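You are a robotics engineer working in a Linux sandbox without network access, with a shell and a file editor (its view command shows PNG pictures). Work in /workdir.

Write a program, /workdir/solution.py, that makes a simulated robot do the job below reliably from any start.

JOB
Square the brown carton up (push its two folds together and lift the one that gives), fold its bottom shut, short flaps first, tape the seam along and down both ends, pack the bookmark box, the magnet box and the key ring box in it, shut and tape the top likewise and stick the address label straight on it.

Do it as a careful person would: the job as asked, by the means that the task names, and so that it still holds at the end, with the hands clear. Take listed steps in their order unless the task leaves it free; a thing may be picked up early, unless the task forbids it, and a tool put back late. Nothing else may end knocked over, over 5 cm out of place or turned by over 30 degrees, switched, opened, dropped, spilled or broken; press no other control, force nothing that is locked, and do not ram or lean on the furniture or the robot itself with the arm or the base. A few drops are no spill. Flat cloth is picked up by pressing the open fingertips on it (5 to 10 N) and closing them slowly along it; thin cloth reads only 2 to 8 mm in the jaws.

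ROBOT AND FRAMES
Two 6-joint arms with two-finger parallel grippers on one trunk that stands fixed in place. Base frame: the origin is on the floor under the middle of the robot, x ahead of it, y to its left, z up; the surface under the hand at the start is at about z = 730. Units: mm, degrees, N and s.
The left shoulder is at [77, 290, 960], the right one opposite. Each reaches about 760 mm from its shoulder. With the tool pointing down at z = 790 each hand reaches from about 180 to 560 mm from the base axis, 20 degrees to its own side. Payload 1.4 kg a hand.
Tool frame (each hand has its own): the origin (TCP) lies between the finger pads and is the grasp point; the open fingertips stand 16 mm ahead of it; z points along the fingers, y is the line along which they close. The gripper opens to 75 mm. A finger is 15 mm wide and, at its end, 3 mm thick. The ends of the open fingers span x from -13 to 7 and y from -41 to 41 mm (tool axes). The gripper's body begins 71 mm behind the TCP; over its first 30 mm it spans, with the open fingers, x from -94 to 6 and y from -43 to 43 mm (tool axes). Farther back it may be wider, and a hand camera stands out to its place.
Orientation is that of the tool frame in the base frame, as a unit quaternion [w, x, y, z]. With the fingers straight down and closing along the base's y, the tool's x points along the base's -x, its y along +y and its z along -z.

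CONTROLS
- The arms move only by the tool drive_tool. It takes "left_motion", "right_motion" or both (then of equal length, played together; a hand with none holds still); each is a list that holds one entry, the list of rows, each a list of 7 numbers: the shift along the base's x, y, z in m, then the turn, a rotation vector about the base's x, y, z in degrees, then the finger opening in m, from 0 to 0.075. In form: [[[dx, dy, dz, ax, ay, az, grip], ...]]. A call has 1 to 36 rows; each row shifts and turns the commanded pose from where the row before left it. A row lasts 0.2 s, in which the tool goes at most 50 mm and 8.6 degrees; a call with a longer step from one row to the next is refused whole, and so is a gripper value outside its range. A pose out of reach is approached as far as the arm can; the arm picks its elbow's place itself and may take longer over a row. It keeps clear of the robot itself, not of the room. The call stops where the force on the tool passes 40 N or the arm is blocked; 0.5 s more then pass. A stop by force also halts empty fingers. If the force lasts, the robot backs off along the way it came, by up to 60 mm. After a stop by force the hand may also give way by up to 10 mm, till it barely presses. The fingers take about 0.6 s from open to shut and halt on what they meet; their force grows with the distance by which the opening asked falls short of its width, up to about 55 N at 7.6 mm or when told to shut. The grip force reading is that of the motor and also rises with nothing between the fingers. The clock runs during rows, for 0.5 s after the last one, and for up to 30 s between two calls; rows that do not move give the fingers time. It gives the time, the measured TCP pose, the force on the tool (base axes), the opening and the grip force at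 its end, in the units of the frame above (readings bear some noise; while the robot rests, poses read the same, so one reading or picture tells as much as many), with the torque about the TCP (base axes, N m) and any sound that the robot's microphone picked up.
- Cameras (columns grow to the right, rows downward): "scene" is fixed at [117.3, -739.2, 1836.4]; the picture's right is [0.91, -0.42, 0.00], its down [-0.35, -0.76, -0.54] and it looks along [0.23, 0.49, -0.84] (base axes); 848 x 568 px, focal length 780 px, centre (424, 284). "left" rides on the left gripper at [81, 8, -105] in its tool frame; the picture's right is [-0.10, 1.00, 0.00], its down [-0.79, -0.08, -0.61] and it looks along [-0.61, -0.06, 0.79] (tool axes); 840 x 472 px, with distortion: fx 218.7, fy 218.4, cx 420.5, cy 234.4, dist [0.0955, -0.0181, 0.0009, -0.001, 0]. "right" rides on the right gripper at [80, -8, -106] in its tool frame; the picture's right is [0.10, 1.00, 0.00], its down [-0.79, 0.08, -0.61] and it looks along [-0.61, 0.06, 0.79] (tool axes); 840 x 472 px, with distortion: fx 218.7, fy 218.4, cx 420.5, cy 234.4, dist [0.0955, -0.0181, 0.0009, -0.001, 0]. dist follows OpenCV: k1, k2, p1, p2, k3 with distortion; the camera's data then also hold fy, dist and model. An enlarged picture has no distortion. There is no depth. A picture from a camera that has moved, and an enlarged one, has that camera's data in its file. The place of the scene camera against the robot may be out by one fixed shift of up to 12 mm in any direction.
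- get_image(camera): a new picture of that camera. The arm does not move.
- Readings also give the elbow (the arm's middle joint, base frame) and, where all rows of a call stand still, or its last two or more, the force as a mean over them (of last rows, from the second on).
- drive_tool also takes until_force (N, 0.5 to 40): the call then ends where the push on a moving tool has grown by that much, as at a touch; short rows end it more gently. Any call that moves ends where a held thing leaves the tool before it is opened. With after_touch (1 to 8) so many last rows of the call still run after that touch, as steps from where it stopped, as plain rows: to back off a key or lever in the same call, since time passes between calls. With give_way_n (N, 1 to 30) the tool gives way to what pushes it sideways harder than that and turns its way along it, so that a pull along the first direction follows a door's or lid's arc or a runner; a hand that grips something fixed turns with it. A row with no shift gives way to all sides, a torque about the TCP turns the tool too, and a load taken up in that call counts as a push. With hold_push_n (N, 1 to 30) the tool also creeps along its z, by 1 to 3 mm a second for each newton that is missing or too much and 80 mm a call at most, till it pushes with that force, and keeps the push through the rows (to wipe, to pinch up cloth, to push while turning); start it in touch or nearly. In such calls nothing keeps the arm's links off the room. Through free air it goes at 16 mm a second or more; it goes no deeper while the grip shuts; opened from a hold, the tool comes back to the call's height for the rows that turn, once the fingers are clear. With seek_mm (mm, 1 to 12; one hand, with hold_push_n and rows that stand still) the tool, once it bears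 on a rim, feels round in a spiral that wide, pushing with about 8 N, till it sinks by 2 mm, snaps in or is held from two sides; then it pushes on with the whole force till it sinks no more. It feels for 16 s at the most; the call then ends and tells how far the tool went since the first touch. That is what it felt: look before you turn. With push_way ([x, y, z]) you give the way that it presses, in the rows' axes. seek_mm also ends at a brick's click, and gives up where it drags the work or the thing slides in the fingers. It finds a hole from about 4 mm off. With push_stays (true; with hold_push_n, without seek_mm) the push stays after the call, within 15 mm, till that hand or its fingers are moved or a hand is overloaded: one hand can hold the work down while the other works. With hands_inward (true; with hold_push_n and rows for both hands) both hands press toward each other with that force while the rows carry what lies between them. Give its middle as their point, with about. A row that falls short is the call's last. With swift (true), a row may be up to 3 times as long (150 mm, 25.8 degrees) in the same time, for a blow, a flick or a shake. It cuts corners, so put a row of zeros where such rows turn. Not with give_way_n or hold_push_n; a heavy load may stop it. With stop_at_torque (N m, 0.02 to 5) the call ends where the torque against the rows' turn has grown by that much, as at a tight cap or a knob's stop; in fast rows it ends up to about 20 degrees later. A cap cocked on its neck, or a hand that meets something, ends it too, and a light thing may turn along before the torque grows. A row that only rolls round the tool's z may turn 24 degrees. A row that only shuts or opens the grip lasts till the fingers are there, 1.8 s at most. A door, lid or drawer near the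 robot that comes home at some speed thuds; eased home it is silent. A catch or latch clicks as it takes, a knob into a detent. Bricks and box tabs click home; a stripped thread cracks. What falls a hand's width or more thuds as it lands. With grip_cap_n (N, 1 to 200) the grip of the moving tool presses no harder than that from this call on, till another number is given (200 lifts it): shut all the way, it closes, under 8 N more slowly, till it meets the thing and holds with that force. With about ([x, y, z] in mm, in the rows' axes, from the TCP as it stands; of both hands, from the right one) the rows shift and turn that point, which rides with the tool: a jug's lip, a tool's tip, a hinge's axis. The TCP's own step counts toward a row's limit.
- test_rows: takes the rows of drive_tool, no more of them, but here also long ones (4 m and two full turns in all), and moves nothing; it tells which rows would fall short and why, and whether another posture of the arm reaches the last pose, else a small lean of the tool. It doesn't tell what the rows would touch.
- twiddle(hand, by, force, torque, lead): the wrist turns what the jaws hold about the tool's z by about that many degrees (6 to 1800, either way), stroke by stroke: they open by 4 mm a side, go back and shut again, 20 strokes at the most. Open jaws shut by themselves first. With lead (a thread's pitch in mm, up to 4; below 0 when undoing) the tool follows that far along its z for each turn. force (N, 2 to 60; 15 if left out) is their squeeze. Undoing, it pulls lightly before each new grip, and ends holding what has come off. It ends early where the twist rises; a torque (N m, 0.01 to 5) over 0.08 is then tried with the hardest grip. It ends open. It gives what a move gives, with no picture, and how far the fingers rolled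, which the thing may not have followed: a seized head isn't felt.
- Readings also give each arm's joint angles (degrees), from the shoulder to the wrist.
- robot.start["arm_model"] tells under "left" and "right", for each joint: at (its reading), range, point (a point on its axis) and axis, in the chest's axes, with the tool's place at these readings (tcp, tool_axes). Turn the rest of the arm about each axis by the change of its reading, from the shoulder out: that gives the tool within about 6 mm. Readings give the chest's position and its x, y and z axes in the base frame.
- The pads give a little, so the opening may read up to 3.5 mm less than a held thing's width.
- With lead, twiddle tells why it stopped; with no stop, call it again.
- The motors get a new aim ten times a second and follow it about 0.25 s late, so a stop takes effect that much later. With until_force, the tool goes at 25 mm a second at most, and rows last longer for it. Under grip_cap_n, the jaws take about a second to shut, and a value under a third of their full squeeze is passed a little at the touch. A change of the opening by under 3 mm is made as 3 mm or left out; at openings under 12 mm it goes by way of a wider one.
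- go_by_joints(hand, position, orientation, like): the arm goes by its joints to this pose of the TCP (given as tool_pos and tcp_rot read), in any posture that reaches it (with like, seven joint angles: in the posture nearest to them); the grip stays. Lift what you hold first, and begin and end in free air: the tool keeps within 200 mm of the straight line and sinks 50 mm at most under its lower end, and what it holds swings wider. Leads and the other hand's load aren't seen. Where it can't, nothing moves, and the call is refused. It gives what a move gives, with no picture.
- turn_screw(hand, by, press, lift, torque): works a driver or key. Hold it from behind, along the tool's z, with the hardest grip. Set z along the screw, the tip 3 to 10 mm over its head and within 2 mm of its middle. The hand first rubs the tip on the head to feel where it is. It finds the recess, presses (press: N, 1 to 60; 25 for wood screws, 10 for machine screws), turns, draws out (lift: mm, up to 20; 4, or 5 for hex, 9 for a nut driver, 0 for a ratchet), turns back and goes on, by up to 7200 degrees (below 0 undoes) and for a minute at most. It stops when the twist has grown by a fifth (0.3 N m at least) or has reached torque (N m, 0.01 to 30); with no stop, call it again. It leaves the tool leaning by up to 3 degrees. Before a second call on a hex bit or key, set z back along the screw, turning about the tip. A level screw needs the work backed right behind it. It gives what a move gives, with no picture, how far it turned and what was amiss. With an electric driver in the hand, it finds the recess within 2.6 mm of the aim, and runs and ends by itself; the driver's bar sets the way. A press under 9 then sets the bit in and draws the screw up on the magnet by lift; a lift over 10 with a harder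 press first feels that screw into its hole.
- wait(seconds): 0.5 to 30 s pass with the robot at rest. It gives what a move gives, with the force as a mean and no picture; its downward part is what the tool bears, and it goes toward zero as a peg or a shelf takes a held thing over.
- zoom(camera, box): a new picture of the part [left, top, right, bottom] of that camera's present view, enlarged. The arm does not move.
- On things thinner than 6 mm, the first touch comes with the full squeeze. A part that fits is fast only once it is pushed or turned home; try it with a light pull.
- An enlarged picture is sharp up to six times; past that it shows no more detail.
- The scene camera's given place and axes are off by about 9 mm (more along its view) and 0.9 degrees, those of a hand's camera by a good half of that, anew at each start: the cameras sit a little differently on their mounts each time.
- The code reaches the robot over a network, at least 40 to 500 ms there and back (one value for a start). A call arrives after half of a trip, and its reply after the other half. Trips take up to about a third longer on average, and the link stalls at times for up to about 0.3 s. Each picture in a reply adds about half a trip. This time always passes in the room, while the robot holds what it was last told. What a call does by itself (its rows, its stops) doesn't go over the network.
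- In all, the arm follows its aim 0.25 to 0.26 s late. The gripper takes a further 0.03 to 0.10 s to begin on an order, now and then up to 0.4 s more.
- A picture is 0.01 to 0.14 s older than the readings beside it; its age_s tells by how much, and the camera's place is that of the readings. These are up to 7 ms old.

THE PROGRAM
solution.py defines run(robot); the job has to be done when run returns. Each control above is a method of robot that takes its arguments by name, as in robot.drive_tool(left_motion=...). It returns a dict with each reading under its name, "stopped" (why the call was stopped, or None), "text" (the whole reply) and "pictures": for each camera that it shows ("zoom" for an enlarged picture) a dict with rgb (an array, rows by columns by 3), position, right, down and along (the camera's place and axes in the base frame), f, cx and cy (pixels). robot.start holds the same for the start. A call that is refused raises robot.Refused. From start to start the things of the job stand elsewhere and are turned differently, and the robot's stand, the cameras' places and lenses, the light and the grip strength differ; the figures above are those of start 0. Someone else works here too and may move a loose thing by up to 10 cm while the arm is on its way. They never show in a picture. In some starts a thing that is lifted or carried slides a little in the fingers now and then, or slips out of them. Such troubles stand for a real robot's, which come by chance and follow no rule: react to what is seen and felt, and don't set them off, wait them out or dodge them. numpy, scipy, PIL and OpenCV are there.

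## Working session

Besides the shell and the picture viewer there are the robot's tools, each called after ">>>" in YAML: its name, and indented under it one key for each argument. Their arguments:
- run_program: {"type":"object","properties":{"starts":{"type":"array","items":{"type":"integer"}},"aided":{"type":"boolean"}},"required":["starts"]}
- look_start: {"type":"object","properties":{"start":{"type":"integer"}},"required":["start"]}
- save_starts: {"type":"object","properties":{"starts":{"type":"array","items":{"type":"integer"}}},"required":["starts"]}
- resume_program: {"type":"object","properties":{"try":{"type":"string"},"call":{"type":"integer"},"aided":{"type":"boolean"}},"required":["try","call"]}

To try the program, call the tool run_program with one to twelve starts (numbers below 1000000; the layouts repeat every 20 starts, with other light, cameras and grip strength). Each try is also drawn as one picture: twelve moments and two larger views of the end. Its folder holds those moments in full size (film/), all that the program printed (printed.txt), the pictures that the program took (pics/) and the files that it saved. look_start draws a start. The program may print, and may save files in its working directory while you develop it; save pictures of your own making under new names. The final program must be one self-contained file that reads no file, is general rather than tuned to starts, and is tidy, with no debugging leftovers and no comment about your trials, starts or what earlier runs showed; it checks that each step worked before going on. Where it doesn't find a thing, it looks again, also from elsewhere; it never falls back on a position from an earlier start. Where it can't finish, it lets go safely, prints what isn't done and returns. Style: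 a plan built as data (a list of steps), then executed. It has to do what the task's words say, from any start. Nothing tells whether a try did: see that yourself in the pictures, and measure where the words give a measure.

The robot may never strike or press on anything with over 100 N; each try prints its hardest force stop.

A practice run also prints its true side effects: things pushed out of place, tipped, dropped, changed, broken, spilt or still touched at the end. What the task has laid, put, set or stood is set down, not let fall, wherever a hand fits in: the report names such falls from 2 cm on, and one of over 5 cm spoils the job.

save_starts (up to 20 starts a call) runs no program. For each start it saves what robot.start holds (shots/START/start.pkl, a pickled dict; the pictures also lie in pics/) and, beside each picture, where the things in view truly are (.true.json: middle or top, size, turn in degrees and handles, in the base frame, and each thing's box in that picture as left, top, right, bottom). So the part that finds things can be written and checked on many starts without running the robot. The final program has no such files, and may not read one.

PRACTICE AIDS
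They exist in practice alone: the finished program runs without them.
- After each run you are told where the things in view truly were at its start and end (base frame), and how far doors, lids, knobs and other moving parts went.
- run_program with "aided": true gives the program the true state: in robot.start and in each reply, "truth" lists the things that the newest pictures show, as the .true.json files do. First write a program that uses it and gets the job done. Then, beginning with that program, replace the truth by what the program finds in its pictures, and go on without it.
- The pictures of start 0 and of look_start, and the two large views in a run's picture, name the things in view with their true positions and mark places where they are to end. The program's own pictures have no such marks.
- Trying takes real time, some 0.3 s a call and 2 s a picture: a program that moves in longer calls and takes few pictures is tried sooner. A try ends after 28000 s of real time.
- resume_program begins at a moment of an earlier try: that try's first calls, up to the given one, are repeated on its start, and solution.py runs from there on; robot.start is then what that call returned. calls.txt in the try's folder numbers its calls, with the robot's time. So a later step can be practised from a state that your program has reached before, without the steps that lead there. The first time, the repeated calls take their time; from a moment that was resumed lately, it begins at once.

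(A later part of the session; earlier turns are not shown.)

View /workdir/w/a.png

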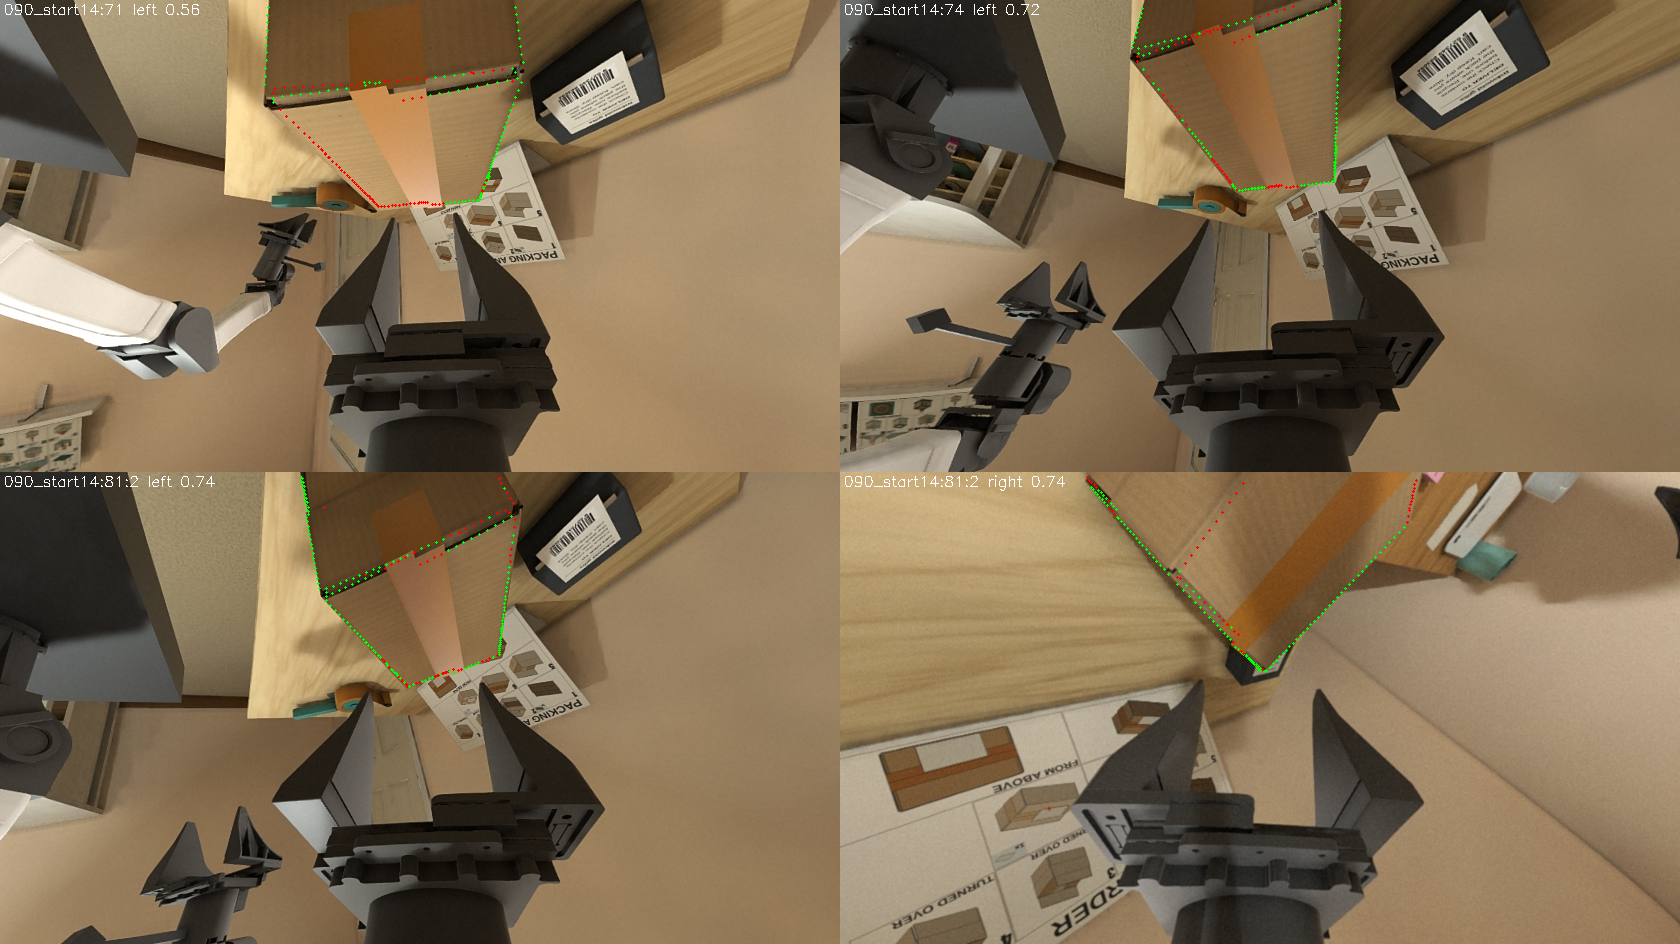

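```bash
cd /workdir/dev; cat ed.py; cat > /tmp/e.py <<'E'
import sys; sys.path.insert(0,'/workdir/dev')
from ed import sub
sub('j','''UP_THE_END = [Stop(-128, -42, 2, RIGHT_END), *(Stop(-125, height, 2, RIGHT_END, 4) for height in (-42, -28, -14))]
FIRST_HALF = [Stop(along, 11.5, 10, TOP, 7) for along in (-78, -45, -15, 15)]
''','''UP_THE_END = [Stop(-128, -42, 2, RIGHT_END), *(Stop(-125, height, 2, RIGHT_END, 7) for height in (-42, -26, -10))]
OVER_THE_EDGE = [Stop(-125, height, min(5 + 2 * height, 28), RIGHT_END, 3.5) for height in range(0, 31, 5)]
FIRST_HALF = [Stop(along, 11.5, pitch, TOP, 7) for along, pitch in ((-85, 28), (-55, 21), (-20, 13), (15, 10))]
''')
sub('j','LEFT_END, 4) for height in (-14, -28, -44))','LEFT_END, 6) for height in (-14, -28, -44))')
sub('j','''    for height in range(0, 26, 5):
        job.rig.move({RIGHT: roller_aim(arm.cargo, job.carton, Stop(-125, height, 2, RIGHT_END, 3.5))}, speed=3)
''','''    for stop in OVER_THE_EDGE:
        job.rig.move({RIGHT: roller_aim(arm.cargo, job.carton, stop)}, speed=6, turn=3)
''')
sub('j','''    rig.brace(LEFT)
    rig.heard.clear()
''','''    rig.move({LEFT: rig[LEFT].aim.pushing(carton.rotation @ (0, -2, -15))})
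    rig.heard.clear()
''')
sub('j','anchor(carton).pushing(-13 * UP)','anchor(carton).pushing(carton.rotation @ (0, 1.5, -16))')
sub('j','''    if not job.carton.taped:
        return fold_longs(job)
    job.approach(CARTON, {LEFT: near_press(job.carton, 90, 80)})
''','''    view_ends(job)
    if not job.carton.taped:
        return fold_longs(job)
    job.park(RIGHT)
    job.rig.travel({LEFT: near_press(job.carton, 90, 80)})
''')
sub('j','''def hold_flaps(job):''','''def view_ends(job):
    """Looks at the carton from both ends of its seam, and gives the two views."""
    carton, views = job.carton, []
    for hand, eye, target in ((LEFT, (-20, 240, 220), (0, 90, 20)), (RIGHT, (-160, -250, 130), (60, -150, 0))):
        job.park(OTHER[hand])
        views.append(job.view_from(hand, carton.at(*eye), carton.at(*target)))
    if not job.accept(CARTON, locate(carton, views, job.screens(CARTON), {"x": 21, "y": 21, "yaw": 12}, ["shear"])):
        job.find(CARTON, RIGHT, afresh=True)
        if displacement(carton, job.carton) > 30:
            raise Moved("the carton has moved")
    return views


def hold_flaps(job):''')
s=open('/workdir/fin/j_tape.py').read(); i=s.index('def bare(')
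s=s[:i]+'''def bare(carton, views, face, spots):
    """How many of the spots on a face are seen to look no different from the card on either side of them."""
    points = np.array([[carton.at(*spot) + across * carton.rotation[:, 0] for spot in spots] for across in (7, -7, 45, -45)])
    contrast = np.full(len(spots), -np.inf)
    for view in views:
        colours, valid = view.sample(view.colours(), points)
        valid = valid.all(0) & (unit(view.centre - points[0]) @ carton.rotation @ face < -0.2)
        difference = np.linalg.norm((colours[:2] - colours[2:].mean(0)) * (0.25, 1, 0.4), axis=-1).min(0)
        contrast[valid] = np.maximum(contrast, difference)[valid]
    return int((np.isfinite(contrast) & (contrast < 0.04)).sum())


def check_tape(job):
    """Looks at the strip. Where part of it is missing, the seam is taped again."""
    tape(job)
    views = view_ends(job)
    faces = {"top": (TOP, [(0, along, 52.7) for along in range(-96, 97, 6)]),
             **{f"{hand} end": (face, [(0, 113.4 * SIDE[hand], height) for height in range(40, 15, -4)])
                for hand, face in ((LEFT, LEFT_END), (RIGHT, RIGHT_END))}}
    missing = [name for name, face in faces.items() if bare(job.carton, views, *face) > 1]
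    if missing or not job.carton.taped:
        job.sealed = False
        raise Trouble(f"tape is missing on the {' and the '.join(missing or ['flaps'])}")
'''
open('/workdir/fin/j_tape.py','w').write(s)
sub('f','''            self.park(*goals)
''','''            self.park(*(hand for hand in HANDS if hand in goals or not self.busy(hand)))
''')
E
python3 /tmp/e.py; cd /workdir; cat fin/k_turn.py; sed -n '/^def raise_carton/,$p' fin/h_open.py
```

```text
import os
def sub(f,a,b):
    f=f if '/' in f else '/workdir/fin/'+[n for n in sorted(os.listdir('/workdir/fin')) if n.startswith(f)][0]
    s=open(f).read(); assert s.count(a)==1,(f,s.count(a),a); open(f,'w').write(s.replace(a,b))


# ---------------------------------------------------------------- turning the carton over

def best_tool(job, usual, moments, floor=-math.inf, enough=12):
    """Of the tool orientations round a usual heading, tilt and roll: the one that suits the moments, and the margin."""
    tools = (leaning(*np.add(usual, change)) for change in nearest_first(both_ways(20, 2), both_ways(10, 1), both_ways(30, 1)))
    return best(tools, lambda tool, low: job.rig.ease(moments(tool), [CARTON], max(low, floor)), enough)


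def steering_tip(carton, hand, tool, off=0, along=70):
    """The fingertips on a long wall: off its middle they turn the carton to the left."""
    return tip_at(carton.at(SIDE[hand] * (86.4 + off), SIDE[hand] * along, 15), tool)


def steering_tools(job, target, floor=-math.inf):
    def moments(hand, tool):
        return [{hand: steering_tip(job.carton, hand, tool, 25).up(60)},
                *({hand: steering_tip(place, hand, tool, 0, along), "at": place} for place, along in
                  ((job.carton, 70), (turned, 70), (turned, 0), (target, 0)))]
    turned = job.carton.placed(job.carton.centre, target.yaw)
    return {hand: best_tool(job, usual, partial(moments, hand), floor) for hand, usual in ((LEFT, (-100, 50, -150)), (RIGHT, (80, 40, 150)))}


def steer(job, target):
    """Turns the upright carton between two fingertips, then slides it between them."""
    rig, tools = job.rig, steering_tools(job, target)

    def tips(place, off=0, up=0, along=70):
        return {hand: steering_tip(place, hand, tools[hand][0], off, along).up(up) for hand in HANDS}

    job.approach(CARTON, tips(job.carton, 25, 60))
    rig.move(tips(job.carton, 25))
    rig.settle(*HANDS)
    turned = job.carton.placed(job.carton.centre, target.yaw)
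    rig.move(*(tips(place) for place in [job.carton, *between(job.carton, turned, 4)]), speed=8)
    rig.move(tips(turned, 14), tips(turned, 14, 0, 0), speed=15)
    rig.move(tips(turned, -7, 0, 0), tips(target, -7, 0, 0), tips(target, 4, 0, 0), speed=8)
    job.carton = target
    rig.move(tips(target, 25, 0, 0), tips(target, 25, 60, 0))
    if not job.glance(CARTON, HANDS, spans={"x": 21, "y": 21, "yaw": 12}):
        job.find(CARTON, RIGHT)


def tipped(carton, angle):
    """The carton, standing on its flaps, tipped about the lower edge of the near one."""
    rotation = carton.rotation @ ry(-angle)
    return replace(carton, centre=carton.at(-83.4, 0, -131) + rotation @ (83.4, 0, 131), rotation=rotation)


def lying(carton):
    """The carton once it has been tipped onto its near wall, with its open end as the one to be worked on."""
    return Carton(tipped(carton, 90).centre, rz(carton.yaw + 180) @ ry(-90), under=90.0).resting()


def tipping_push(carton, tool, angle, off=0):
    return tip_at(tipped(carton, angle).at(86.4 + off, 0, 37), tool)


def foot_stop(carton, tool, off=0):
    return tip_at(carton.at(-88.4 - off, 0, -123), tool)


def receiver(carton, angle, back=0):
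    """The right fingers under the upper edge of the near wall."""
    rotation = sideways(carton.yaw - 15, np.interp(angle, (70, 85), (15, 30)), 1)
    point = tipped(carton, angle).at(-83.4, 0, 53) + (22 - back) * rotation[:, 2] - 6 * UP
    return tip_at(at_height(point, max(point[2], TABLE_Z + 7)), rotation)


def tipping_tools(job, carton, floor=-math.inf):
    def pushes(tool):
        return [{LEFT: tipping_push(carton, tool, angle), "at": tipped(carton, angle)} for angle in (0, 20, 40)]

    def stops(tool):
        return [{RIGHT: foot_stop(carton, tool), "at": tipped(carton, 20)}, {RIGHT: foot_stop(carton, tool, 40).up(60)}]

    return {LEFT: best_tool(job, (-80, 50, -90), pushes, floor), RIGHT: best_tool(job, (60, 60, 90), stops, floor)}


def packing_stands(carton):
    spots = nearest_first(both_ways(20, 2), both_ways(20, 2), both_ways(10, 1))
    upright = Carton(vec(0, 0, 0), np.eye(3), under=carton.under).resting()
    return [upright.placed(vec(400 + x, -200 + y, 0), yaw - 165) for x, y, yaw in spots]


def second_raisings(job, carton, count=12):
    stands = [stand for stand in packing_stands(carton) if job.space(stand, CARTON) > 25][:count]
    pinches = nearest_first((-30, 0, -60), (30, 45, 15), (20, 28, 35))
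    return (raising(carton, stand, along, skew, dip, -1) for stand in stands for along, skew, dip in pinches)


def turning_ease(job, carton, floor):
    moments = [{RIGHT: receiver(carton, angle, back)} for angle, back in ((44, 40), (44, 0), (70, 0), (85, 0), (85, 45))]
    least = carton_ease(job, moments, [tipped(carton, angle) for angle in (0, 45, 90)], floor)
    for tools in (tipping_tools, steering_tools):
        if least > floor:
            least = min(least, *(margin for _, margin in tools(job, carton, floor).values()))
    if least > floor:
        ways = second_raisings(job, lying(carton), 1)
        least = min(least, best(ways, lambda way, low: raising_ease(job, way, max(low, floor)), least)[1])
    return least


def set_sideways(job):
    """Turns the carton until it can be tipped to the right."""
    job.find(CARTON, RIGHT)
    spots = nearest_first(both_ways(15, 2), both_ways(20, 2), both_ways(6, 1))
    target = choose((job.carton.placed(vec(400 + x, -50 + y, 0), 78 + yaw) for x, y, yaw in spots),
                    partial(turning_ease, job), "turn the carton over", enough=10, least=-2)
    for _ in range(3):
        if abs(wrap(job.carton.yaw - target.yaw)) < 7 and norm(job.carton.centre - target.centre) < 25:
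            return
        steer(job, target)


def tip_over(job):
    """Tips the carton with the left hand and lowers it onto its side with the right."""
    rig = job.rig
    (push_tool, _), (stop_tool, _) = tipping_tools(job, job.carton).values()
    job.approach(CARTON, {LEFT: tipping_push(job.carton, push_tool, 0, 25), RIGHT: foot_stop(job.carton, stop_tool, 40).up(60)})
    carton = job.carton
    push, stop = partial(tipping_push, carton, push_tool), partial(foot_stop, carton, stop_tool)
    rig.move({LEFT: push(0, 20), RIGHT: stop(20).up(6)})
    rig.settle(*HANDS)
    rig.move({RIGHT: stop()}, speed=8)
    rig.move(*({LEFT: push(angle)} for angle in range(0, 21, 5)), speed=6)
    rig.move({RIGHT: stop(20).back(70)}, {RIGHT: receiver(carton, 44, 40)})
    rig.settle(RIGHT)
    rig.move({RIGHT: receiver(carton, 44)}, speed=15)
    rig.move(*({LEFT: push(angle)} for angle in range(25, 41, 5)), speed=6)
    rig.move({LEFT: push(40, 30)})
    rig.move(*({RIGHT: receiver(carton, angle)} for angle in range(50, 86, 5)), speed=8)
    rig.move({RIGHT: receiver(carton, 85, 45)}, speed=5)
    job.carton = lying(carton)
    rig.move({RIGHT: rig[RIGHT].aim.up(100)})
    job.find(CARTON, LEFT, SIDES, {"x": 21, "y": 21, "yaw": 12})


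def stand_on_bottom(job):
    if not job.carton.upright:
        raise_carton(job, LEFT, partial(second_raisings, job))
        job.carton = job.carton.turned_about()
    job.park(LEFT)
    job.find(CARTON, RIGHT, SIDES, {"x": 21, "y": 21, "yaw": 12})
def raise_carton(job, hand, ways):
    """Stands the lying carton on its far end; ways gives the options for a carton."""
    rig = job.rig

    def chosen():
        return choose(ways(job.carton), lambda way, floor: raising_ease(job, way, floor, hand), "stand the carton up", enough=14)

    job.park(OTHER[hand])
    job.approach(CARTON, {hand: before_flap(chosen()[0][1])}, ["shear", "far"])
    places, aims = zip(*chosen())
    rig.move({hand: aims[0].back(55).gripping(62.0)})
    rig.settle(hand)
    rig.move({hand: aims[0].gripping(62.0)}, {hand: aims[0].gripping(45.0)}, speed=15)
    rig.grip([hand], 0.0, 7)
    rig.move(*({hand: aim} for aim in aims[1:4]), speed=9)
    rig.move(*({hand: aim} for aim in aims[4:]), speed=15, grip_cap_n=30)
    rig.move({hand: aims[-1].up(-18)}, speed=4)
    job.carton = places[-1].resting()
    rig.grip([hand], 40.0)
    rig.move({hand: off_flap(places[-1], aims[-1])}, loose=True)


def stand_up(job):
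    """Stands the carton on its top flaps, so that its bottom is up."""
    if not job.carton.upright:
        stands = list(itertools.islice(standing_places(job, job.carton.shear), 4))
        raise_carton(job, LEFT, lambda carton: (way for stand in stands for way in raisings(carton, stand)))
    job.find(CARTON, RIGHT, SIDES, {"x": 21, "y": 21, "yaw": 12, "shear": 12})
```

```bash
cd /workdir/dev; ./T 090_start16 11 | tail -8; ./T 090_start16 12 | head -30
```

```text
#382 tip_over/m R[364,-240,853] F[0,0,-1] g0 
#383 tip_over/m L[396,-114,967] F[-3,1,-1] g0 c[378,-158,883] w88 b:90,90,90,90
#384 tip_over/m L[405,-93,984] F[0,0,-1] g0 
#385 tip_over/m R[349,-297,736] F[0,1,-1] g0 c[352,-252,826] w88 b:90,90,90,90
#386 tip_over/m R[332,-330,752] F[0,0,-1] g0 c[346,-259,814] w88 b:90,90,90,90
#387 tip_over/m R[332,-330,852] F[0,-1,-1] g0 
  see carton p78 m0.84/1056 [349,-259,813] y-107 err[2,0,0]~2 sh90 fl[0,2,-15,0] 
== 11 done call 390 cpu 1
== 12 stand it on its bottom
  see carton p79 m0.44/1696 [348,-259,833] y-107 err[1,0,20]~1 sh91 fl[3,2,-15,0] REJECTED
  see carton p80 m0.67/1360 [344,-255,833] y-107 err[-1,4,20]~1 sh93 fl[15,2,-15,0] REJECTED
  see carton p80 m0.58/1328 [344,-256,833] y-106 err[-2,3,20]~2 sh93 fl[0,2,-15,0] REJECTED
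  see carton p81 m0.64/2576 [345,-255,833] y-108 err[-1,4,20]~1 sh93 fl[13,2,-15,0] REJECTED
  see carton p81 m0.57/2528 [344,-256,833] y-107 err[-1,3,20]~1 sh93 fl[0,2,-15,0] REJECTED
  see carton p82 m0.59/3840 [344,-255,833] y-107 err[-2,4,20]~1 sh93 fl[12,2,-15,0] REJECTED
  see carton p82 m0.49/3648 [344,-256,833] y-107 err[-1,3,20]~1 sh93 fl[0,2,-15,0] REJECTED
  see carton p83 m0.67/4752 [344,-255,833] y-107 err[-2,4,20]~1 sh94 fl[12,2,-15,0] 
PRINT About to stand it on its bottom: the carton has moved.
PRINT Trying to stand it on its bottom: there is no room to stand the carton up.
#401 free_hands:3053 
#402 back_off/m L[261,-175,1036] F[0,1,0] g75 
  see carton p84 m0.59/1600 [339,-252,833] y-111 err[-7,7,20]~7 sh92 fl[12,2,-15,0] REJECTED
  see carton p85 m0.60/2176 [343,-255,833] y-108 err[-3,4,20]~2 sh91 fl[12,2,-15,0] REJECTED
  see carton p86 m0.54/3344 [340,-256,833] y-109 err[-6,3,20]~4 sh92 fl[12,2,-15,0] REJECTED
  see carton p87 m0.60/4112 [344,-255,833] y-108 err[-3,4,20]~1 sh91 fl[12,2,-15,0] REJECTED
PRINT Trying to stand it on its bottom: the carton can't be found.
#413 free_hands:3053 
#414 back_off/m R[331,-277,1051] F[-2,1,0] g75 
  see carton p88 m0.69/1264 [342,-254,833] y-109 err[-4,5,20]~3 sh93 fl[12,2,-15,0] REJECTED
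  see carton p89 m0.58/2192 [341,-255,833] y-109 err[-5,4,20]~3 sh92 fl[12,2,-15,0] REJECTED
  see carton p90 m0.50/3456 [326,-236,833] y-118 err[-19,22,19]~20 sh95 fl[12,2,-15,0] REJECTED
  see carton p91 m0.57/4224 [342,-255,833] y-108 err[-4,4,20]~2 sh92 fl[12,2,-15,0] REJECTED
PRINT Trying to stand it on its bottom: the carton can't be found.
== 12 FAILED call 422 cpu 12
```

```bash
cd /workdir/dev; python3 - <<'E'
from ed import sub
sub('d','''            return self if self.taped else self.folded(**{name: self.flap(name) + amount})
''','''            fixed = self.taped or (name == "near" and not self.upright)
            return self if fixed else self.folded(**{name: self.flap(name) + amount})
''')
E
sed -n '1,/^def raise_carton/p' ../fin/h_open.py
```

```text
# ---------------------------------------------------------------- opening the flat carton and standing it up

LOOSE_SHEAR = 8.5  # from here on, pushing the folds together opens the carton
OVER_SHEAR = 133  # card springs back: so far past square is the carton bent
OPEN_SHEAR = 64  # about where it then comes to rest
DRAG_FORCE = 8


def carton_ease(job, moments, places, floor):
    """The margin of some work on the carton, which meanwhile takes up these places."""
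    least = job.rig.ease(moments, [CARTON], floor)
    for place in places:
        if least > floor:
            least = min(least, job.space(place, CARTON, overhang=25))
    return least


def between(a, b, count):
    """Places on the way from one place of a thing to another, which is the last."""
    return [b.placed(a.centre + (b.centre - a.centre) * share, a.yaw + wrap(b.yaw - a.yaw) * share)
            for share in np.arange(1, count + 1) / count]


def swung(shear):
    """How far the lying carton's right fold has come from where it lay flat."""
    c, s = cos_sin(shear)
    return vec(0, 160 * (1 - c), 160 * s)


def best_tilt(job, moments, floor=-math.inf, tilts=(0, 12, 24, 36), enough=20):
    """How far a hand is best tilted forward for some moments on the carton, and the margin."""
    return best(tilts, lambda tilt, low: job.rig.ease(moments(tilt), [CARTON], max(low, floor)), enough)


def layer_hold(carton, tilt):
    """The fingertips before the open end, from where they go in to hold the lower layer down."""
    turn = rz(carton.yaw)
    return tip_at(carton.left_fold() + turn @ (-144, -125, 0), turn @ ry(-tilt) @ leaning(-90))


def hold_moments(carton, tilt):
    return [{LEFT: layer_hold(carton, tilt).moved(rz(carton.yaw) @ shift)} for shift in ((0, 0, 5), (0, 0, 50), (20, 0, 8))]


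def hold_tilt(job, carton, floor=-math.inf):
    tilt, margin = best_tilt(job, partial(hold_moments, carton), floor, (27, 21, 15, 9), 6)
    return tilt, min(margin, tilt - 5)


def fold_stop(carton, tilt):
    turn = rz(carton.yaw)
    return tip_at(carton.left_fold() + turn @ (-0.4 * tilt, 10, 0), turn @ rx(-30) @ leaning(0, tilt))


def stop_moments(carton, tilt):
    return [{LEFT: fold_stop(carton, tilt).moved(shift)} for shift in ((0, 0, 0), (0, 25, 15), (0, 0, 70))]


def fold_push(carton, tilt, shear, shift=(0, 0, 0), press=0.0):
    """The right fold between the fingertips: the upper one lies on top, the lower one pushes."""
    c, s = cos_sin(max(shear, 50))
    place = vec(0, -382 + 20 + 16.7 * c / s, 6) + swung(shear) + shift
    turn = rz(carton.yaw)
    return tip_at(carton.left_fold() + turn @ place, turn @ rx(40) @ leaning(0, tilt), 26.0, TIP + (0, 13, 0)).pushing(-press * UP)


def fold_lift(carton, tilt):
    """The same hand just beside the flat carton, from where it hooks the right fold."""
    return fold_push(carton, tilt, FLAT_SHEAR, (-25, -14, 0))


def lift_moments(carton, tilt):
    return [{RIGHT: fold_lift(carton, tilt).moved(shift)} for shift in ((0, 0, 4), (0, -12, 60), (0, 50, 95))]


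def push_moments(carton, tilt):
    return [{RIGHT: fold_push(carton, tilt, shear, shift)} for shear, shift in ((10, (0, -30, 5)), (OVER_SHEAR, (0, 0, 0)), (OPEN_SHEAR, (0, -30, 60)))]


def opening_ease(job, carton, stand, floor):
    """The margin for opening the carton where it lies, and for raising it from there to where it is to stand."""
    tips = [layer_hold(carton, 0).point, fold_stop(carton, 0).point]
    least = min(-2 * job.things["table"].overhang(tips) - 10, job.space(carton, CARTON))
    if least > floor:
        least = min(least, hold_tilt(job, carton, floor)[1])
    for moments in (lift_moments, stop_moments, push_moments):
        if least > floor:
            least = min(least, best_tilt(job, partial(moments, carton), floor)[1])
    if least > floor:
        ways = raisings(carton.sheared(OPEN_SHEAR), stand, few=True)
        least = min(least, best(ways, lambda way, low: raising_ease(job, way, max(low, floor)), least)[1])
    return least


def drag_tip(carton, hand, depth, tilt, inward):
    point = (carton.at(depth, 80 * SIDE[hand], 52.7) if carton.upright
             else at_height(carton.at(0, 115 * SIDE[hand], depth), TABLE_Z + 7))
    return tip_at(point, leaning(-inward * SIDE[hand], tilt))


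def drag(job, target):
    """Slides the flat or the shut carton over the table under two fingertips."""
    rig = job.rig

    def score(hand, touch, floor):
        moments = [{hand: drag_tip(place, hand, *touch).up(up)} for place in (job.carton, target) for up in (5, 50)]
        return rig.ease(moments, [CARTON], floor)

    def tips(place, up=0):
        return {hand: drag_tip(place, hand, *touches[hand]).up(up) for hand in HANDS}

    options = nearest_first(both_ways(45, 2), (15, 0, 30, 40, -12), (10, 45, 80))
    touches = {hand: choose(options, partial(score, hand), "slide the carton", enough=15) for hand in HANDS}
    job.approach(CARTON, tips(job.carton, 50))
    rig.move(tips(job.carton, 30))
    rig.settle(*HANDS)
    level = {hand: rig.feel_down(hand, 45, 5).point[2] for hand in HANDS}

    def pressed(place):
        return {hand: aim.up(level[hand] - aim.point[2]).pushing(-DRAG_FORCE * UP) for hand, aim in tips(place).items()}

    rig.move(*map(pressed, [job.carton, *(slide_way(job, target) or [target])]), speed=10)
    for _ in range(2):
        for hand in HANDS:
            rig[hand].correct(0.9, UP)
        rig.move(pressed(target))
    for hand in HANDS:
        rig[hand].trim = np.zeros(6)
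    job.carton = target if target.upright else target.sheared(FLAT_SHEAR)
    rig.move(tips(target), tips(target, 50))
    if not job.glance(CARTON, HANDS, spans={"x": 21, "y": 21}):
        job.find(CARTON, RIGHT)


def slide_way(job, target):
    """Places on a free way for the carton, or None."""
    tight = min(6, *(job.space(place, CARTON, overhang=90) - 2 for place in (job.carton, target)))
    for back in (0, 25, 50):
        middle = between(job.carton, target, 2)[0].varied("x", -back)
        way = between(job.carton, middle, 3) + between(middle, target, 3)
        if all(job.space(place, CARTON, overhang=90) > tight for place in way):
            return way
    return None


def lay_ready(job):
    """Slides the flat carton to where both hands can open it, unless it lies there."""
    stand = next(standing_places(job, OPEN_SHEAR))

    def score(place, floor):
        least = opening_ease(job, place, stand, max(floor, -5))
        return least if least <= max(floor, -5) or slide_way(job, place) else -5

    for _ in range(3):
        margin = opening_ease(job, job.carton, stand, -5)
        if margin > (3 if job.carton.shear < LOOSE_SHEAR else -2):
            return
        spots = nearest_first(both_ways(8, 10), both_ways(20, 5), both_ways(4, 3))
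        target = choose((job.carton.placed(vec(420 + x, -170 + y, 0), yaw) for x, y, yaw in spots), score,
                        "open the carton", enough=18, least=-2)
        if margin > max(-2, opening_ease(job, target, stand, -5) - 4):
            return
        drag(job, target)


def prise(job):
    """Loosens the flat carton's creases by lifting its right fold a little."""
    rig = job.rig
    tilts = hold_tilt(job, job.carton)[0], best_tilt(job, partial(lift_moments, job.carton))[0]

    def above(height):
        return {LEFT: layer_hold(job.carton, tilts[0]).up(height), RIGHT: fold_lift(job.carton, tilts[1]).up(height)}

    job.approach(CARTON, above(50), ["shear"])
    turn = rz(job.carton.yaw)
    rig.move(above(15))
    rig.settle(*HANDS)
    holder = rig.feel_down(LEFT, 30)
    rig.move(*({LEFT: holder.moved(turn @ shift)} for shift in ((0, 0, 7), (22, 0, 7), (24, 0, 0))), speed=4, loose=True)
    lifter = rig.feel_down(RIGHT, 30).up(3)
    rig.move({LEFT: holder.moved(turn @ (24, 0, 2)).pushing(-12 * UP), RIGHT: lifter}, speed=4)
    for reach in (18, 25, 32, 39):
        rig.move({RIGHT: lifter.moved(turn @ (0, reach, 0))}, speed=3, loose=True)
        lag = (rig[RIGHT].aim.point - rig[RIGHT].here().point) @ turn[:, 1]
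        if lag > 5:
            break
    lifter = lifter.moved(turn @ (0, reach - lag, 0))
    rig.move(*({RIGHT: lifter.moved(turn @ (swung(shear) + (-3, 10, 0)))} for shear in range(0, 36, 5)), speed=6, loose=True)
    rig.move(*({RIGHT: lifter.moved(turn @ (swung(shear) + (-3, 5, 0)))} for shear in range(30, 9, -5)), speed=8, loose=True)
    rig.move(*({RIGHT: lifter.moved(turn @ shift)} for shift in ((0, -12, 15), (0, -32, 22), (0, -38, 60))), speed=8, loose=True)
    rig.move(*({LEFT: holder.moved(turn @ shift)} for shift in ((22, 0, 7), (-5, 0, 7), (0, 0, 50))), speed=8)
    job.carton = job.carton.sheared(9)
    if not job.glance(CARTON, HANDS, spans={"shear": 6}):
        job.find(CARTON, RIGHT, spans={"shear": 6})


def push_folds(job):
    """Pushes the two folds together, lifting the right one, and bends the carton past square."""
    rig = job.rig
    stop_tilt, tilt = (best_tilt(job, partial(moments, job.carton))[0] for moments in (stop_moments, push_moments))
    job.approach(CARTON, {LEFT: fold_stop(job.carton, stop_tilt).up(70),
                          RIGHT: fold_push(job.carton, tilt, job.carton.shear, (0, -30, 60))}, ["shear"])
    carton, first = job.carton, max(job.carton.shear, 5)
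    beside = fold_push(carton, tilt, first, (0, -30, 5))
    rig.move({LEFT: fold_stop(carton, stop_tilt).up(15), RIGHT: beside.up(15)}, {RIGHT: beside})
    rig.settle(*HANDS)
    stop = rig.feel_down(LEFT, 30)
    rig.move({LEFT: stop.pushing(-3 * UP)})
    if not rig.move({RIGHT: beside.moved(rz(carton.yaw) @ (0, 58, 0))}, speed=5, touch=6):
        raise Trouble("the carton's folds are not caught between the hands")
    carton = carton.placed(carton.centre + rz(carton.yaw) @ (0, (rig[RIGHT].aim.tcp - beside.tcp) @ rz(carton.yaw)[:, 1] - 38, 0), carton.yaw)
    fold, way = partial(fold_push, carton, tilt), []
    for shear in np.linspace(first, 88, 7):
        way.append({RIGHT: fold(shear, (0, np.interp(shear, (10, 30, 88), (13, 14, 5)), np.interp(shear, (10, 30), (4, 2))))})
        rig.move(way[-1], speed=8, loose=True)
        if norm(rig[RIGHT].here().point - rig[RIGHT].aim.point) > 30:
            rig.move(*way[::-1], {RIGHT: beside}, speed=12, loose=True)
            raise Trouble("the carton's folds do not give")
    unloaded = rig[RIGHT].read("contact_force")[2]
    rig.move({RIGHT: fold(88, (0, 5, 0), 11)}, speed=5, loose=True)
    if rig[RIGHT].read("contact_force")[2] > unloaded + 5:
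        rig.move({LEFT: stop.moved((0, 12, 5))}, speed=4)
        rig.move({LEFT: stop.moved((0, 25, 15))}, {LEFT: stop.moved((0, 25, 100))}, {LEFT: stop.moved((-20, 120, 170))})
        for shear, press in ((100, 10), (111, 8), (122, 6), (OVER_SHEAR, 6), (120, 6), (105, 8), (88, 9), (75, 8)):
            rig.move({RIGHT: fold(shear, (0, 5, 0), press)}, speed=8, loose=True)
    rig.move({RIGHT: fold(OPEN_SHEAR, (0, 0, 0), 4)}, {RIGHT: fold(OPEN_SHEAR - 6, (0, -16, 10))}, speed=8, loose=True)
    rig.move({RIGHT: fold(OPEN_SHEAR, (0, -30, 60)), LEFT: rig[LEFT].aim.up(40)}, loose=True)
    job.carton = carton.sheared(OPEN_SHEAR)


def square_up(job):
    if job.carton.shear < 40:
        for _ in range(4):
            lay_ready(job)
            if job.carton.shear >= LOOSE_SHEAR:
                break
            prise(job)
        push_folds(job)
    job.find(CARTON, LEFT, ["shear"], {"shear": 30, "x": 28, "y": 42, "yaw": 12})
    if job.carton.shear < 40:
        raise Trouble("the carton has not opened")


# -- raising it by its upper flap

RAISING = ((0, 0, 0), (10, 0, 2), (20, 0, 5), (30, 0, 10), (45, 0, 22), (60, 0.2, 30), (75, 0.6, 30), (90, 1, 20))


def standing_places(job, shear):
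    """Free places for the carton to be raised to, from where both hands can take it."""
    upright = Carton(vec(0, 0, 0), np.eye(3), shear).resting()
    for x, y in nearest_first(both_ways(20, 5), both_ways(30, 3)):
        place = upright.placed(vec(380 + x, -90 + y, 0), 35)
        if carton_ease(job, [over_shorts(place), short_pinch(place)], [place], 15) > 15:
            yield place
    raise Trouble("there is no room to stand the carton")


def raising(carton, stand, along, skew, dip, side):
    """The places of a carton that is raised onto its far end, each with the aim of the hand on its upper flap."""
    start = carton.on_flap("far", 0, 48, along)
    pin = (start - carton.centre) @ carton.rotation
    end, way = stand.at(*pin), []
    for tilt, share, lift in RAISING:
        turn = rz(carton.yaw + wrap(stand.yaw - carton.yaw, -60 * (side < 0)) * share)
        place = replace(carton, rotation=turn @ ry(tilt - 90)).resting()
        point = at_height(start + (end - start) * tilt / 90, place.at(*pin)[2] + lift)
        way.append((replace(place, centre=point - place.rotation @ pin),
                    Aim(point, turn @ ry(max(tilt, dip)) @ sideways(skew, 0, side), 0.0)))
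    return way


def raisings(carton, stand, few=False):
    pinches = itertools.product(*(((20, 35), (30, 60), (-30, -60)) if few else ((20, 28, 35, 45), (30, 60, 0), (-45, -30, -65, -15))))
    return (raising(carton, stand, along, skew, dip, 1) for dip, along, skew in pinches)


def before_flap(aim):
    return aim.back(65).up(10).gripping(62.0)


def off_flap(place, aim):
    turn = rz(place.yaw)
    return Aim(aim.tcp + 37 * UP, turn @ ry(-15) @ turn.T @ aim.rotation, 40.0)


def raising_ease(job, way, floor, hand=LEFT):
    (lying, first), last = way[0], way[-1]
    moments = [{hand: before_flap(first)}, {hand: first.gripping(50.0), "at": lying}, {hand: off_flap(*last)}]
    return carton_ease(job, moments + [{hand: aim} for _, aim in way[1:]], [place for place, _ in way[3::2]], floor)


def raise_carton(job, hand, ways):
```

```bash
cd /workdir/dev; grep -E "^==|^PRINT|see label" ../runs/090_start9/log.txt | grep -vE "done" | cut -c1-170; ./T 090_start9 4 | head -12;  ./T 090_start9 10 | head -20; ./T 090_start9 11 | head -12 | cut -c1-200
```

```text
== 0 find the things
  see label p25 m0.96/1692 [557,5,805] y3 err[-1,2,0] 0.6 
== 1 set the boxes aside
== 2 lay the tape gun ready
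== 3 square the carton up
PRINT Trying to square the carton up: stopped in row 3 (right hand): the held thing left the tool.
== 4 stand it bottom up
PRINT Trying to stand it bottom up: there is no room to stand the carton.
== 5 set it square
== 6 fold the bottom's short flaps
== 7 fold the bottom's long flaps
== 8 tape the bottom
== 9 check the bottom's tape
== 10 set the carton sideways
== 11 tip it over
PRINT Trying to tip it over: right hand out of reach, approached as far as the arm can: row 5 (row 5: the arm would meet the robot's body.
PRINT Backing off: right hand out of reach, approached as far as the arm can: row 2 (row 2: the arm would meet the robot's body.
PRINT Trying to tip it over: right hand out of reach, approached as far as the arm can: row 4 (row 4: the arm would meet the robot's body.
PRINT Backing off: right hand out of reach, approached as far as the arm can: row 3 (row 3: the arm would meet the robot's body.
PRINT Trying to tip it over: right hand out of reach, approached as far as the arm can: row 3 (row 3: the arm would meet the robot's body.
== 11 FAILED call 545 cpu 4
== 4 stand it bottom up
PRINT Trying to stand it bottom up: there is no room to stand the carton.
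#205 free_hands:3053 
#206 back_off/m L[366,-111,1001] F[-1,1,0] g75 
  see carton p48 m0.97/1120 [407,-153,811] y8 err[-4,-1,0]~2 sh76 fl[0,0,0,0] 
  see carton p49 m0.88/1552 [410,-155,811] y8 err[-1,-4,-1]~1 sh75 fl[4,0,0,0] 
#213 raise_carton/m L[273,-109,899] F[-1,-1,-1] g62 c[412,-150,812] w74 b:0,0,1,1
#215 raise_carton/m L[322,-133,887] F[0,0,0] g45 
#216 raise_carton/g L[321,-136,888] F[0,0,1] g13 c[412,-152,812] w73 b:0,0,1,-7
#217 raise_carton/m L[353,-95,981] F[1,-1,-2] g3 c[394,-108,872] w67 b:0,0,1,-1
#218 raise_carton/m L[408,-14,967] F[0,1,0] g3 c[362,-62,877] w62 b:0,0,1,-3
#219 raise_carton/m L[410,-18,950] F[2,0,1] g3 c[363,-62,864] w57 b:0,0,1,0
== 10 set the carton sideways
  see carton p81 m0.83/1168 [398,-133,861] y47 err[-1,-1,0]~1 sh87 fl[90,90,90,90] 
  see carton p83 m0.74/2640 [398,-133,861] y47 err[-1,1,0]~2 sh87 fl[90,90,90,90] 
#456 steer/m L[422,-4,875] F[0,0,0] g0 R[375,-261,875] F[0,1,2] g0 
#459 steer/m L[337,-40,877] F[2,0,-1] g0 R[460,-227,879] F[-2,1,1] g0 c[399,-134,861] w88 b:90,90,90,90
#460 steer/m L[409,-33,877] F[-2,0,0] g0 R[389,-233,877] F[2,0,0] g0 
#461 steer/m L[381,80,873] F[0,0,0] g0 R[338,-103,872] F[-5,-4,1] g0 c[384,-32,864] w88 b:90,90,90,90
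#462 steer/m L[380,101,934] F[-1,-1,-1] g0 R[359,-121,936] F[0,0,-1] g0 c[388,-45,861] w88 b:90,90,90,90
  see carton p85 m0.36/2688 [391,-17,861] y73 err[-5,32,0]~38 sh87 fl[90,90,90,90] REJECTED
  see carton p86 m0.31/1104 [376,-23,861] y82 err[-23,27,0]~56 sh87 fl[90,90,90,90] REJECTED
  see carton p86 m0.67/1120 [389,-43,861] y52 err[1,2,0]~2 sh89 fl[90,90,90,90] REJECTED
  see carton p87 m0.36/2464 [376,2,861] y87 err[9,23,0]~84 sh87 fl[90,90,90,90] REJECTED
  see carton p87 m0.70/2256 [388,-43,861] y52 err[1,1,0]~2 sh89 fl[90,90,90,90] 
  see carton p89 m0.75/2400 [386,-44,861] y54 err[-2,2,0]~1 sh89 fl[90,90,90,90] 
#475 steer/m L[395,89,877] F[0,0,0] g0 R[379,-175,876] F[1,0,1] g0 
#478 steer/m L[325,51,873] F[2,2,-1] g0 R[443,-144,874] F[-2,-8,2] g0 d[2,6,4] c[396,-49,881] w88 b:90,90,90,90
#479 steer/m L[396,56,876] F[-1,0,0] g0 R[376,-145,875] F[1,-1,0] g0 c[383,-45,861] w88 b:90,90,90,90
#480 steer/m L[380,80,873] F[0,0,-1] g0 R[352,-102,872] F[-2,-1,0] g0 c[377,-18,863] w88 b:90,90,90,90
#481 steer/m L[382,101,934] F[1,0,-1] g0 R[359,-121,934] F[-1,0,-1] g0 c[376,-20,861] w88 b:90,90,90,90
  see carton p91 m0.44/2720 [394,-12,861] y75 err[11,11,0]~29 sh87 fl[90,90,90,90] REJECTED
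== 11 tip it over
  see carton p98 m0.76/1392 [369,-11,861] y71 err[6,-2,0]~1 sh87 fl[90,90,90,90] 
#505 tip_over/m L[404,90,899] F[-1,0,0] g0 R[333,-113,744] F[-1,0,0] g0 
#508 tip_over/m R[339,-95,739] F[0,0,0] g0 
#509 tip_over/m L[376,8,947] F[2,0,0] g0 c[355,-32,871] w88 b:90,90,90,90
#510 tip_over/m R[308,-162,784] F[0,0,-1] g0 c[347,-55,881] w88 b:90,90,90,90 t:7,0,0,1 >> right hand out of reach, approached as far as the arm can: 
PRINT Trying to tip it over: right hand out of reach, approached as far as the arm can: row 5 (row 5: the arm would meet the robot's body.
#511 free_hands:3053 
#512 back_off/m L[372,44,1029] F[-1,-1,-1] g25 c[364,2,861] w88 b:90,90,90,90
#513 back_off/m R[306,-162,784] F[0,0,0] g25  >> right hand out of reach, approached as far as the arm can: row 2 (row 2: the arm would meet the robot
PRINT Backing off: right hand out of reach, approached as far as the arm can: row 2 (row 2: the arm would meet the robot's body.
  see carton p99 m0.84/1264 [363,4,861] y71 err[-2,2,0]~1 sh88 fl[90,90,90,90] 
```

View /workdir/runs/090_start9/film.png

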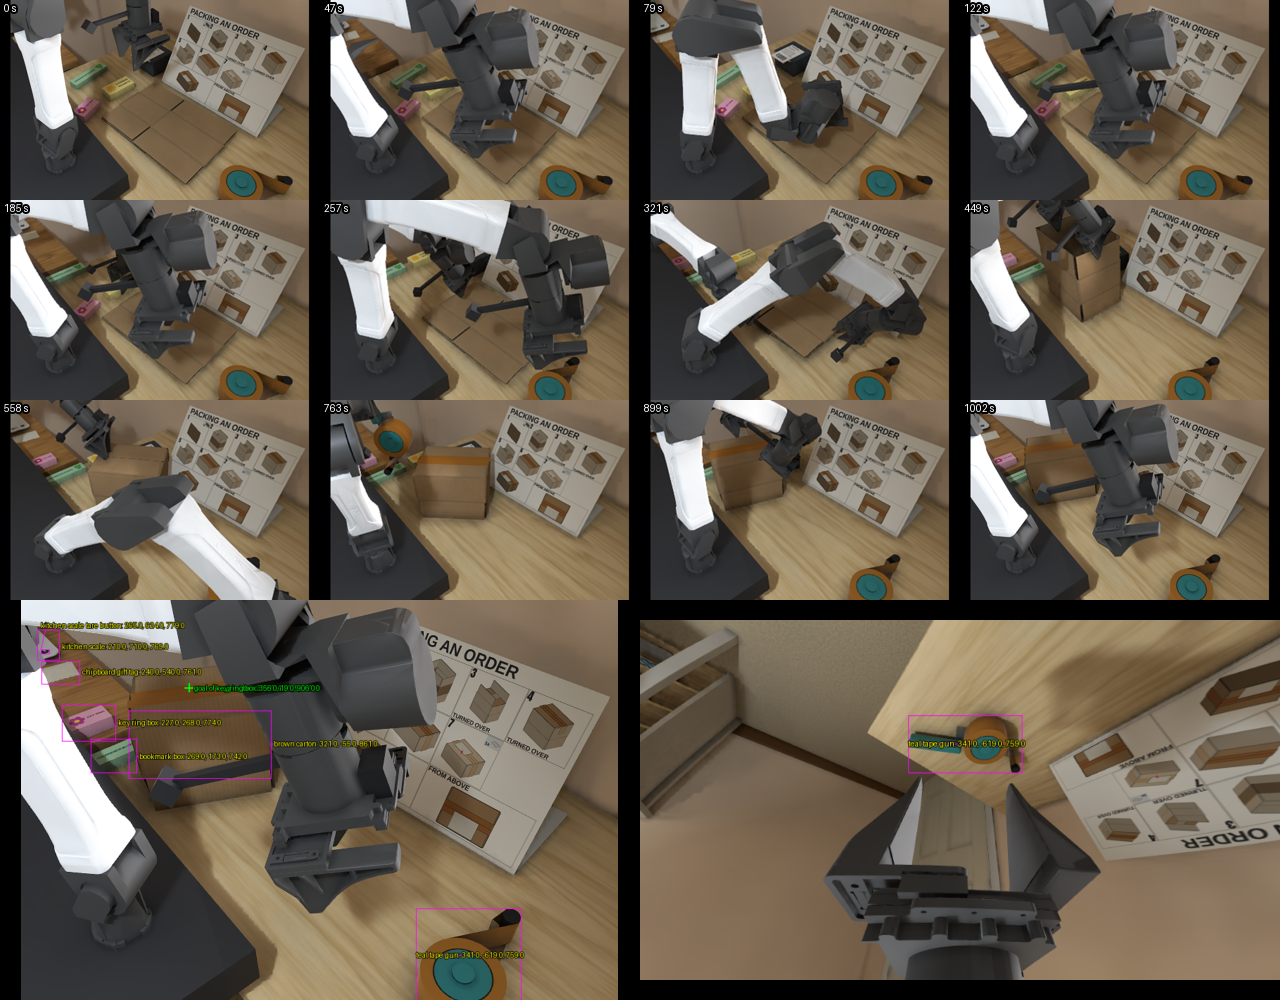

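```bash
cd /workdir/dev; cat > tr.py <<'E'
"""tr.py RUN NAME : when a thing truly moved"""
from off import *
last=None
for m in metas(sys.argv[1]):
    T=[t for k,t in m['truth'].items() if sys.argv[2] in k]
    if T:
        t=T[0]; now=(t['centre'],t.get('yaw'),t.get('tilt'))
        if last is None or norm(np.subtract(now[0],last[0]))>3: builtins.print('p',m['number'],'call',m['call'],*now); last=now
E
python3 tr.py 090_start9 feeder; python3 - <<'E'
from off import *
for s in range(20):
    T=true_things(s); f=lambda n:(lambda t:f"{t['centre'][0]:.0f},{t['centre'][1]:.0f},{t.get('yaw',0):.0f}" if t else '?')(next((t for k,t in T.items() if k==n or k.endswith(n)),None))
    builtins.print(s,*[f'{n[:4]} {f(n):14}' for n in ('label feeder','leaflet','brown carton','tape gun','bookmark box','magnet box','key ring box')])
E
```

```text
p 1 call 5 [584.0, 4.0, 767.0] -88.0 0
p 61 call 254 [578.0, 18.0, 767.0] -98.0 0
0 labe ?              leaf ?              brow 374,-142,-74   tape ?              book 524,173,14     magn 499,50,-18     key  341,78,-61    
1 labe ?              leaf ?              brow 322,-190,-129  tape ?              book 321,203,0      magn 349,119,-173   key  222,60,163    
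2 labe ?              leaf ?              brow 471,-127,-101  tape ?              book 405,201,-27    magn 498,89,7       key  310,8,-177    
3 labe ?              leaf ?              brow 402,-186,-97   tape ?              book 434,128,64     magn 391,-8,178     key  268,52,111    
4 labe ?              leaf ?              brow 379,-208,-102  tape ?              book 258,106,-116   magn 443,44,67      key  224,-41,67    
5 labe ?              leaf ?              brow 334,-268,-97   tape ?              book 234,-16,101    magn 324,-22,102    key  281,121,172   
6 labe ?              leaf ?              brow 291,-191,-95   tape ?              book 311,157,-92    magn 414,61,-60     key  244,4,1       
7 labe ?              leaf ?              brow 443,-89,-87    tape ?              book 459,279,51     magn 523,127,24     key  373,126,-145  
8 labe ?              leaf ?              brow 359,-54,-81    tape ?              book 457,276,-32    magn 500,117,-4     key  356,132,-47   
9 labe ?              leaf ?              brow ?              tape ?              book 338,107,-168   magn 382,-41,1      key  235,-62,22    
10 labe ?              leaf ?              brow 400,-120,-90   tape ?              book 436,136,145    magn 589,-16,-102   key  295,158,-82   
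11 labe ?              leaf ?              brow 500,-170,-90   tape ?              book 482,166,4      magn 557,7,-1       key  346,85,92     
12 labe ?              leaf ?              brow 460,-220,-90   tape ?              book 357,6,-96      magn 558,-1,129     key  564,141,-3    
13 labe ?              leaf ?              brow 468,-160,-92   tape ?              book 372,143,117    magn 497,58,-57     key  341,-5,-145   
14 labe ?              leaf ?              brow 450,-220,-90   tape ?              book 366,138,136    magn 519,-5,-35     key  350,-25,-6    
15 labe ?              leaf ?              brow 500,-220,-90   tape ?              book 479,127,170    magn 533,-39,-101   key  432,20,178    
16 labe ?              leaf ?              brow ?              tape ?              book 480,97,80      magn 557,-94,-72    key  381,-82,-164  
17 labe ?              leaf ?              brow 469,-199,-77   tape ?              book 562,94,78      magn 446,3,-178     key  364,123,138   
18 labe ?              leaf 651,-356,-93   brow 329,-267,-84   tape 368,-621,2     book 264,142,-30    magn 403,-23,31     key  253,-82,53    
19 labe ?              leaf ?              brow ?              tape ?              book 525,237,-41    magn 525,88,-44     key  384,143,32    
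```

```bash
cd /workdir/dev; X=zzz ./T 090_start9 4 | tail -8 | cut -c1-170;  ./T 090_start9 5 | cut -c1-170; ./T 090_start9 6 | head -8 | cut -c1-170; grep -iE "leant|bump|knock|hit" ../runs/090_start9/log.txt | cut -c1-200 | head; python3 - <<'E'
from off import *
for m in metas('090_start9'):
    if 50<=m['number']<=64: builtins.print(m['number'],m['call'],m['hand'][0],m['truth']['label feeder']['centre'],end='; ')
E
```

```text
#219 raise_carton/m L[410,-18,950] F[2,0,1] g3 c[363,-62,864] w57 b:0,0,1,0
#220 raise_carton/g L[410,-18,949] F[1,-1,0] g40 c[366,-60,861] w57 b:0,0,1,0
#221 raise_carton/m L[410,-18,1003] F[1,-1,0] g40 
#222 park/t L[201,505,1024] F[0,1,0] g75 
#223 view_from/t R[311,-108,1032] F[-1,0,-2] g75 c[366,-60,861] w57 b:0,0,1,0
  see carton p50 m0.68/1728 [369,-71,861] y35 err[4,-9,0]~4 sh62 fl[-2,-2,5,2] REJECTED
  see carton p50 m0.89/1808 [362,-61,861] y34 err[-4,-1,0]~1 sh56 fl[-5,11,2,0] 
== 4 done call 224 cpu 9
== 5 set it square
  see carton p52 m0.78/2256 [363,-60,861] y34 err[-3,-1,0]~1 sh57 fl[-6,9,3,-1] 
#231 carry/m L[297,33,952] F[0,0,0] g75 R[420,-153,952] F[0,-1,0] g75 
#232 carry/g L[297,33,951] F[0,1,1] g3 R[421,-153,952] F[0,0,0] g3 c[366,-60,861] w57 b:1,0,1,0
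#233 carry/m L[374,33,958] F[2,-1,0] g3 R[375,-191,959] F[-1,0,-1] g3 c[381,-79,868] w90 b:1,-1,0,0
#234 carry/m L[375,33,951] F[0,-2,1] g3 R[377,-190,953] F[0,0,1] g3 c[382,-79,862] w89 b:1,0,0,0
#235 carry/g L[376,31,951] F[-2,2,-1] g70 R[377,-191,952] F[-1,-1,-1] g70 c[386,-79,861] w87 b:0,0,0,0
#236 carry/m L[353,30,1008] F[0,0,-1] g75 R[354,-191,1008] F[0,0,-1] g75 
  see carton p54 m0.78/2272 [384,-84,861] y2 err[-3,-2,0]~6 sh93 fl[-4,0,3,0] 
== 5 done call 238 cpu 1
== 6 fold the bottom's short flaps
  see carton p56 m0.94/2912 [384,-78,861] y2 err[-3,2,0]~1 sh88 fl[-1,1,-1,1] 
#244 fold_shorts/m L[382,54,968] F[-2,3,-1] g0 R[395,-210,968] F[-1,-2,1] g0 c[386,-79,861] w86 b:3,2,0,0
#245 fold_shorts/m L[385,18,956] F[1,2,2] g0 R[395,-171,958] F[-1,-5,2] g0 c[386,-79,861] w85 b:26,27,0,0
  see carton p58 m0.71/3216 [383,-75,861] y2 err[-3,4,0]~1 sh86 fl[-3,24,0,28] 
#248 fold_shorts/m L[389,-19,871] F[0,-2,2] g0 R[398,-139,871] F[0,2,3] g0 c[388,-81,861] w88 b:130,129,-2,-3
#249 fold_shorts/m L[386,-22,1009] F[-1,1,-2] g0 R[394,-134,1009] F[0,0,-1] g0 c[387,-80,861] w87 b:67,66,-2,-3
  see carton p60 m0.82/3744 [385,-76,861] y2 err[-3,5,0]~2 sh90 fl[-4,69,-2,65] 
50 224 r [584.0, 4.0, 767.0]; 51 227 l [584.0, 4.0, 767.0]; 52 228 r [584.0, 4.0, 767.0]; 53 237 l [584.0, 4.0, 767.0]; 54 238 r [584.0, 4.0, 767.0]; 55 241 l [584.0, 4.0, 767.0]; 56 242 r [584.0, 4.0, 767.0]; 57 246 l [584.0, 4.0, 767.0]; 58 247 r [584.0, 4.0, 767.0]; 59 250 l [584.0, 4.0, 767.0]; 60 251 r [584.0, 4.0, 767.0]; 61 254 l [578.0, 18.0, 767.0]; 62 261 l [578.0, 18.0, 767.0]; 63 262 r [578.0, 18.0, 767.0]; 64 273 l [578.0, 18.0, 767.0]; 
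```

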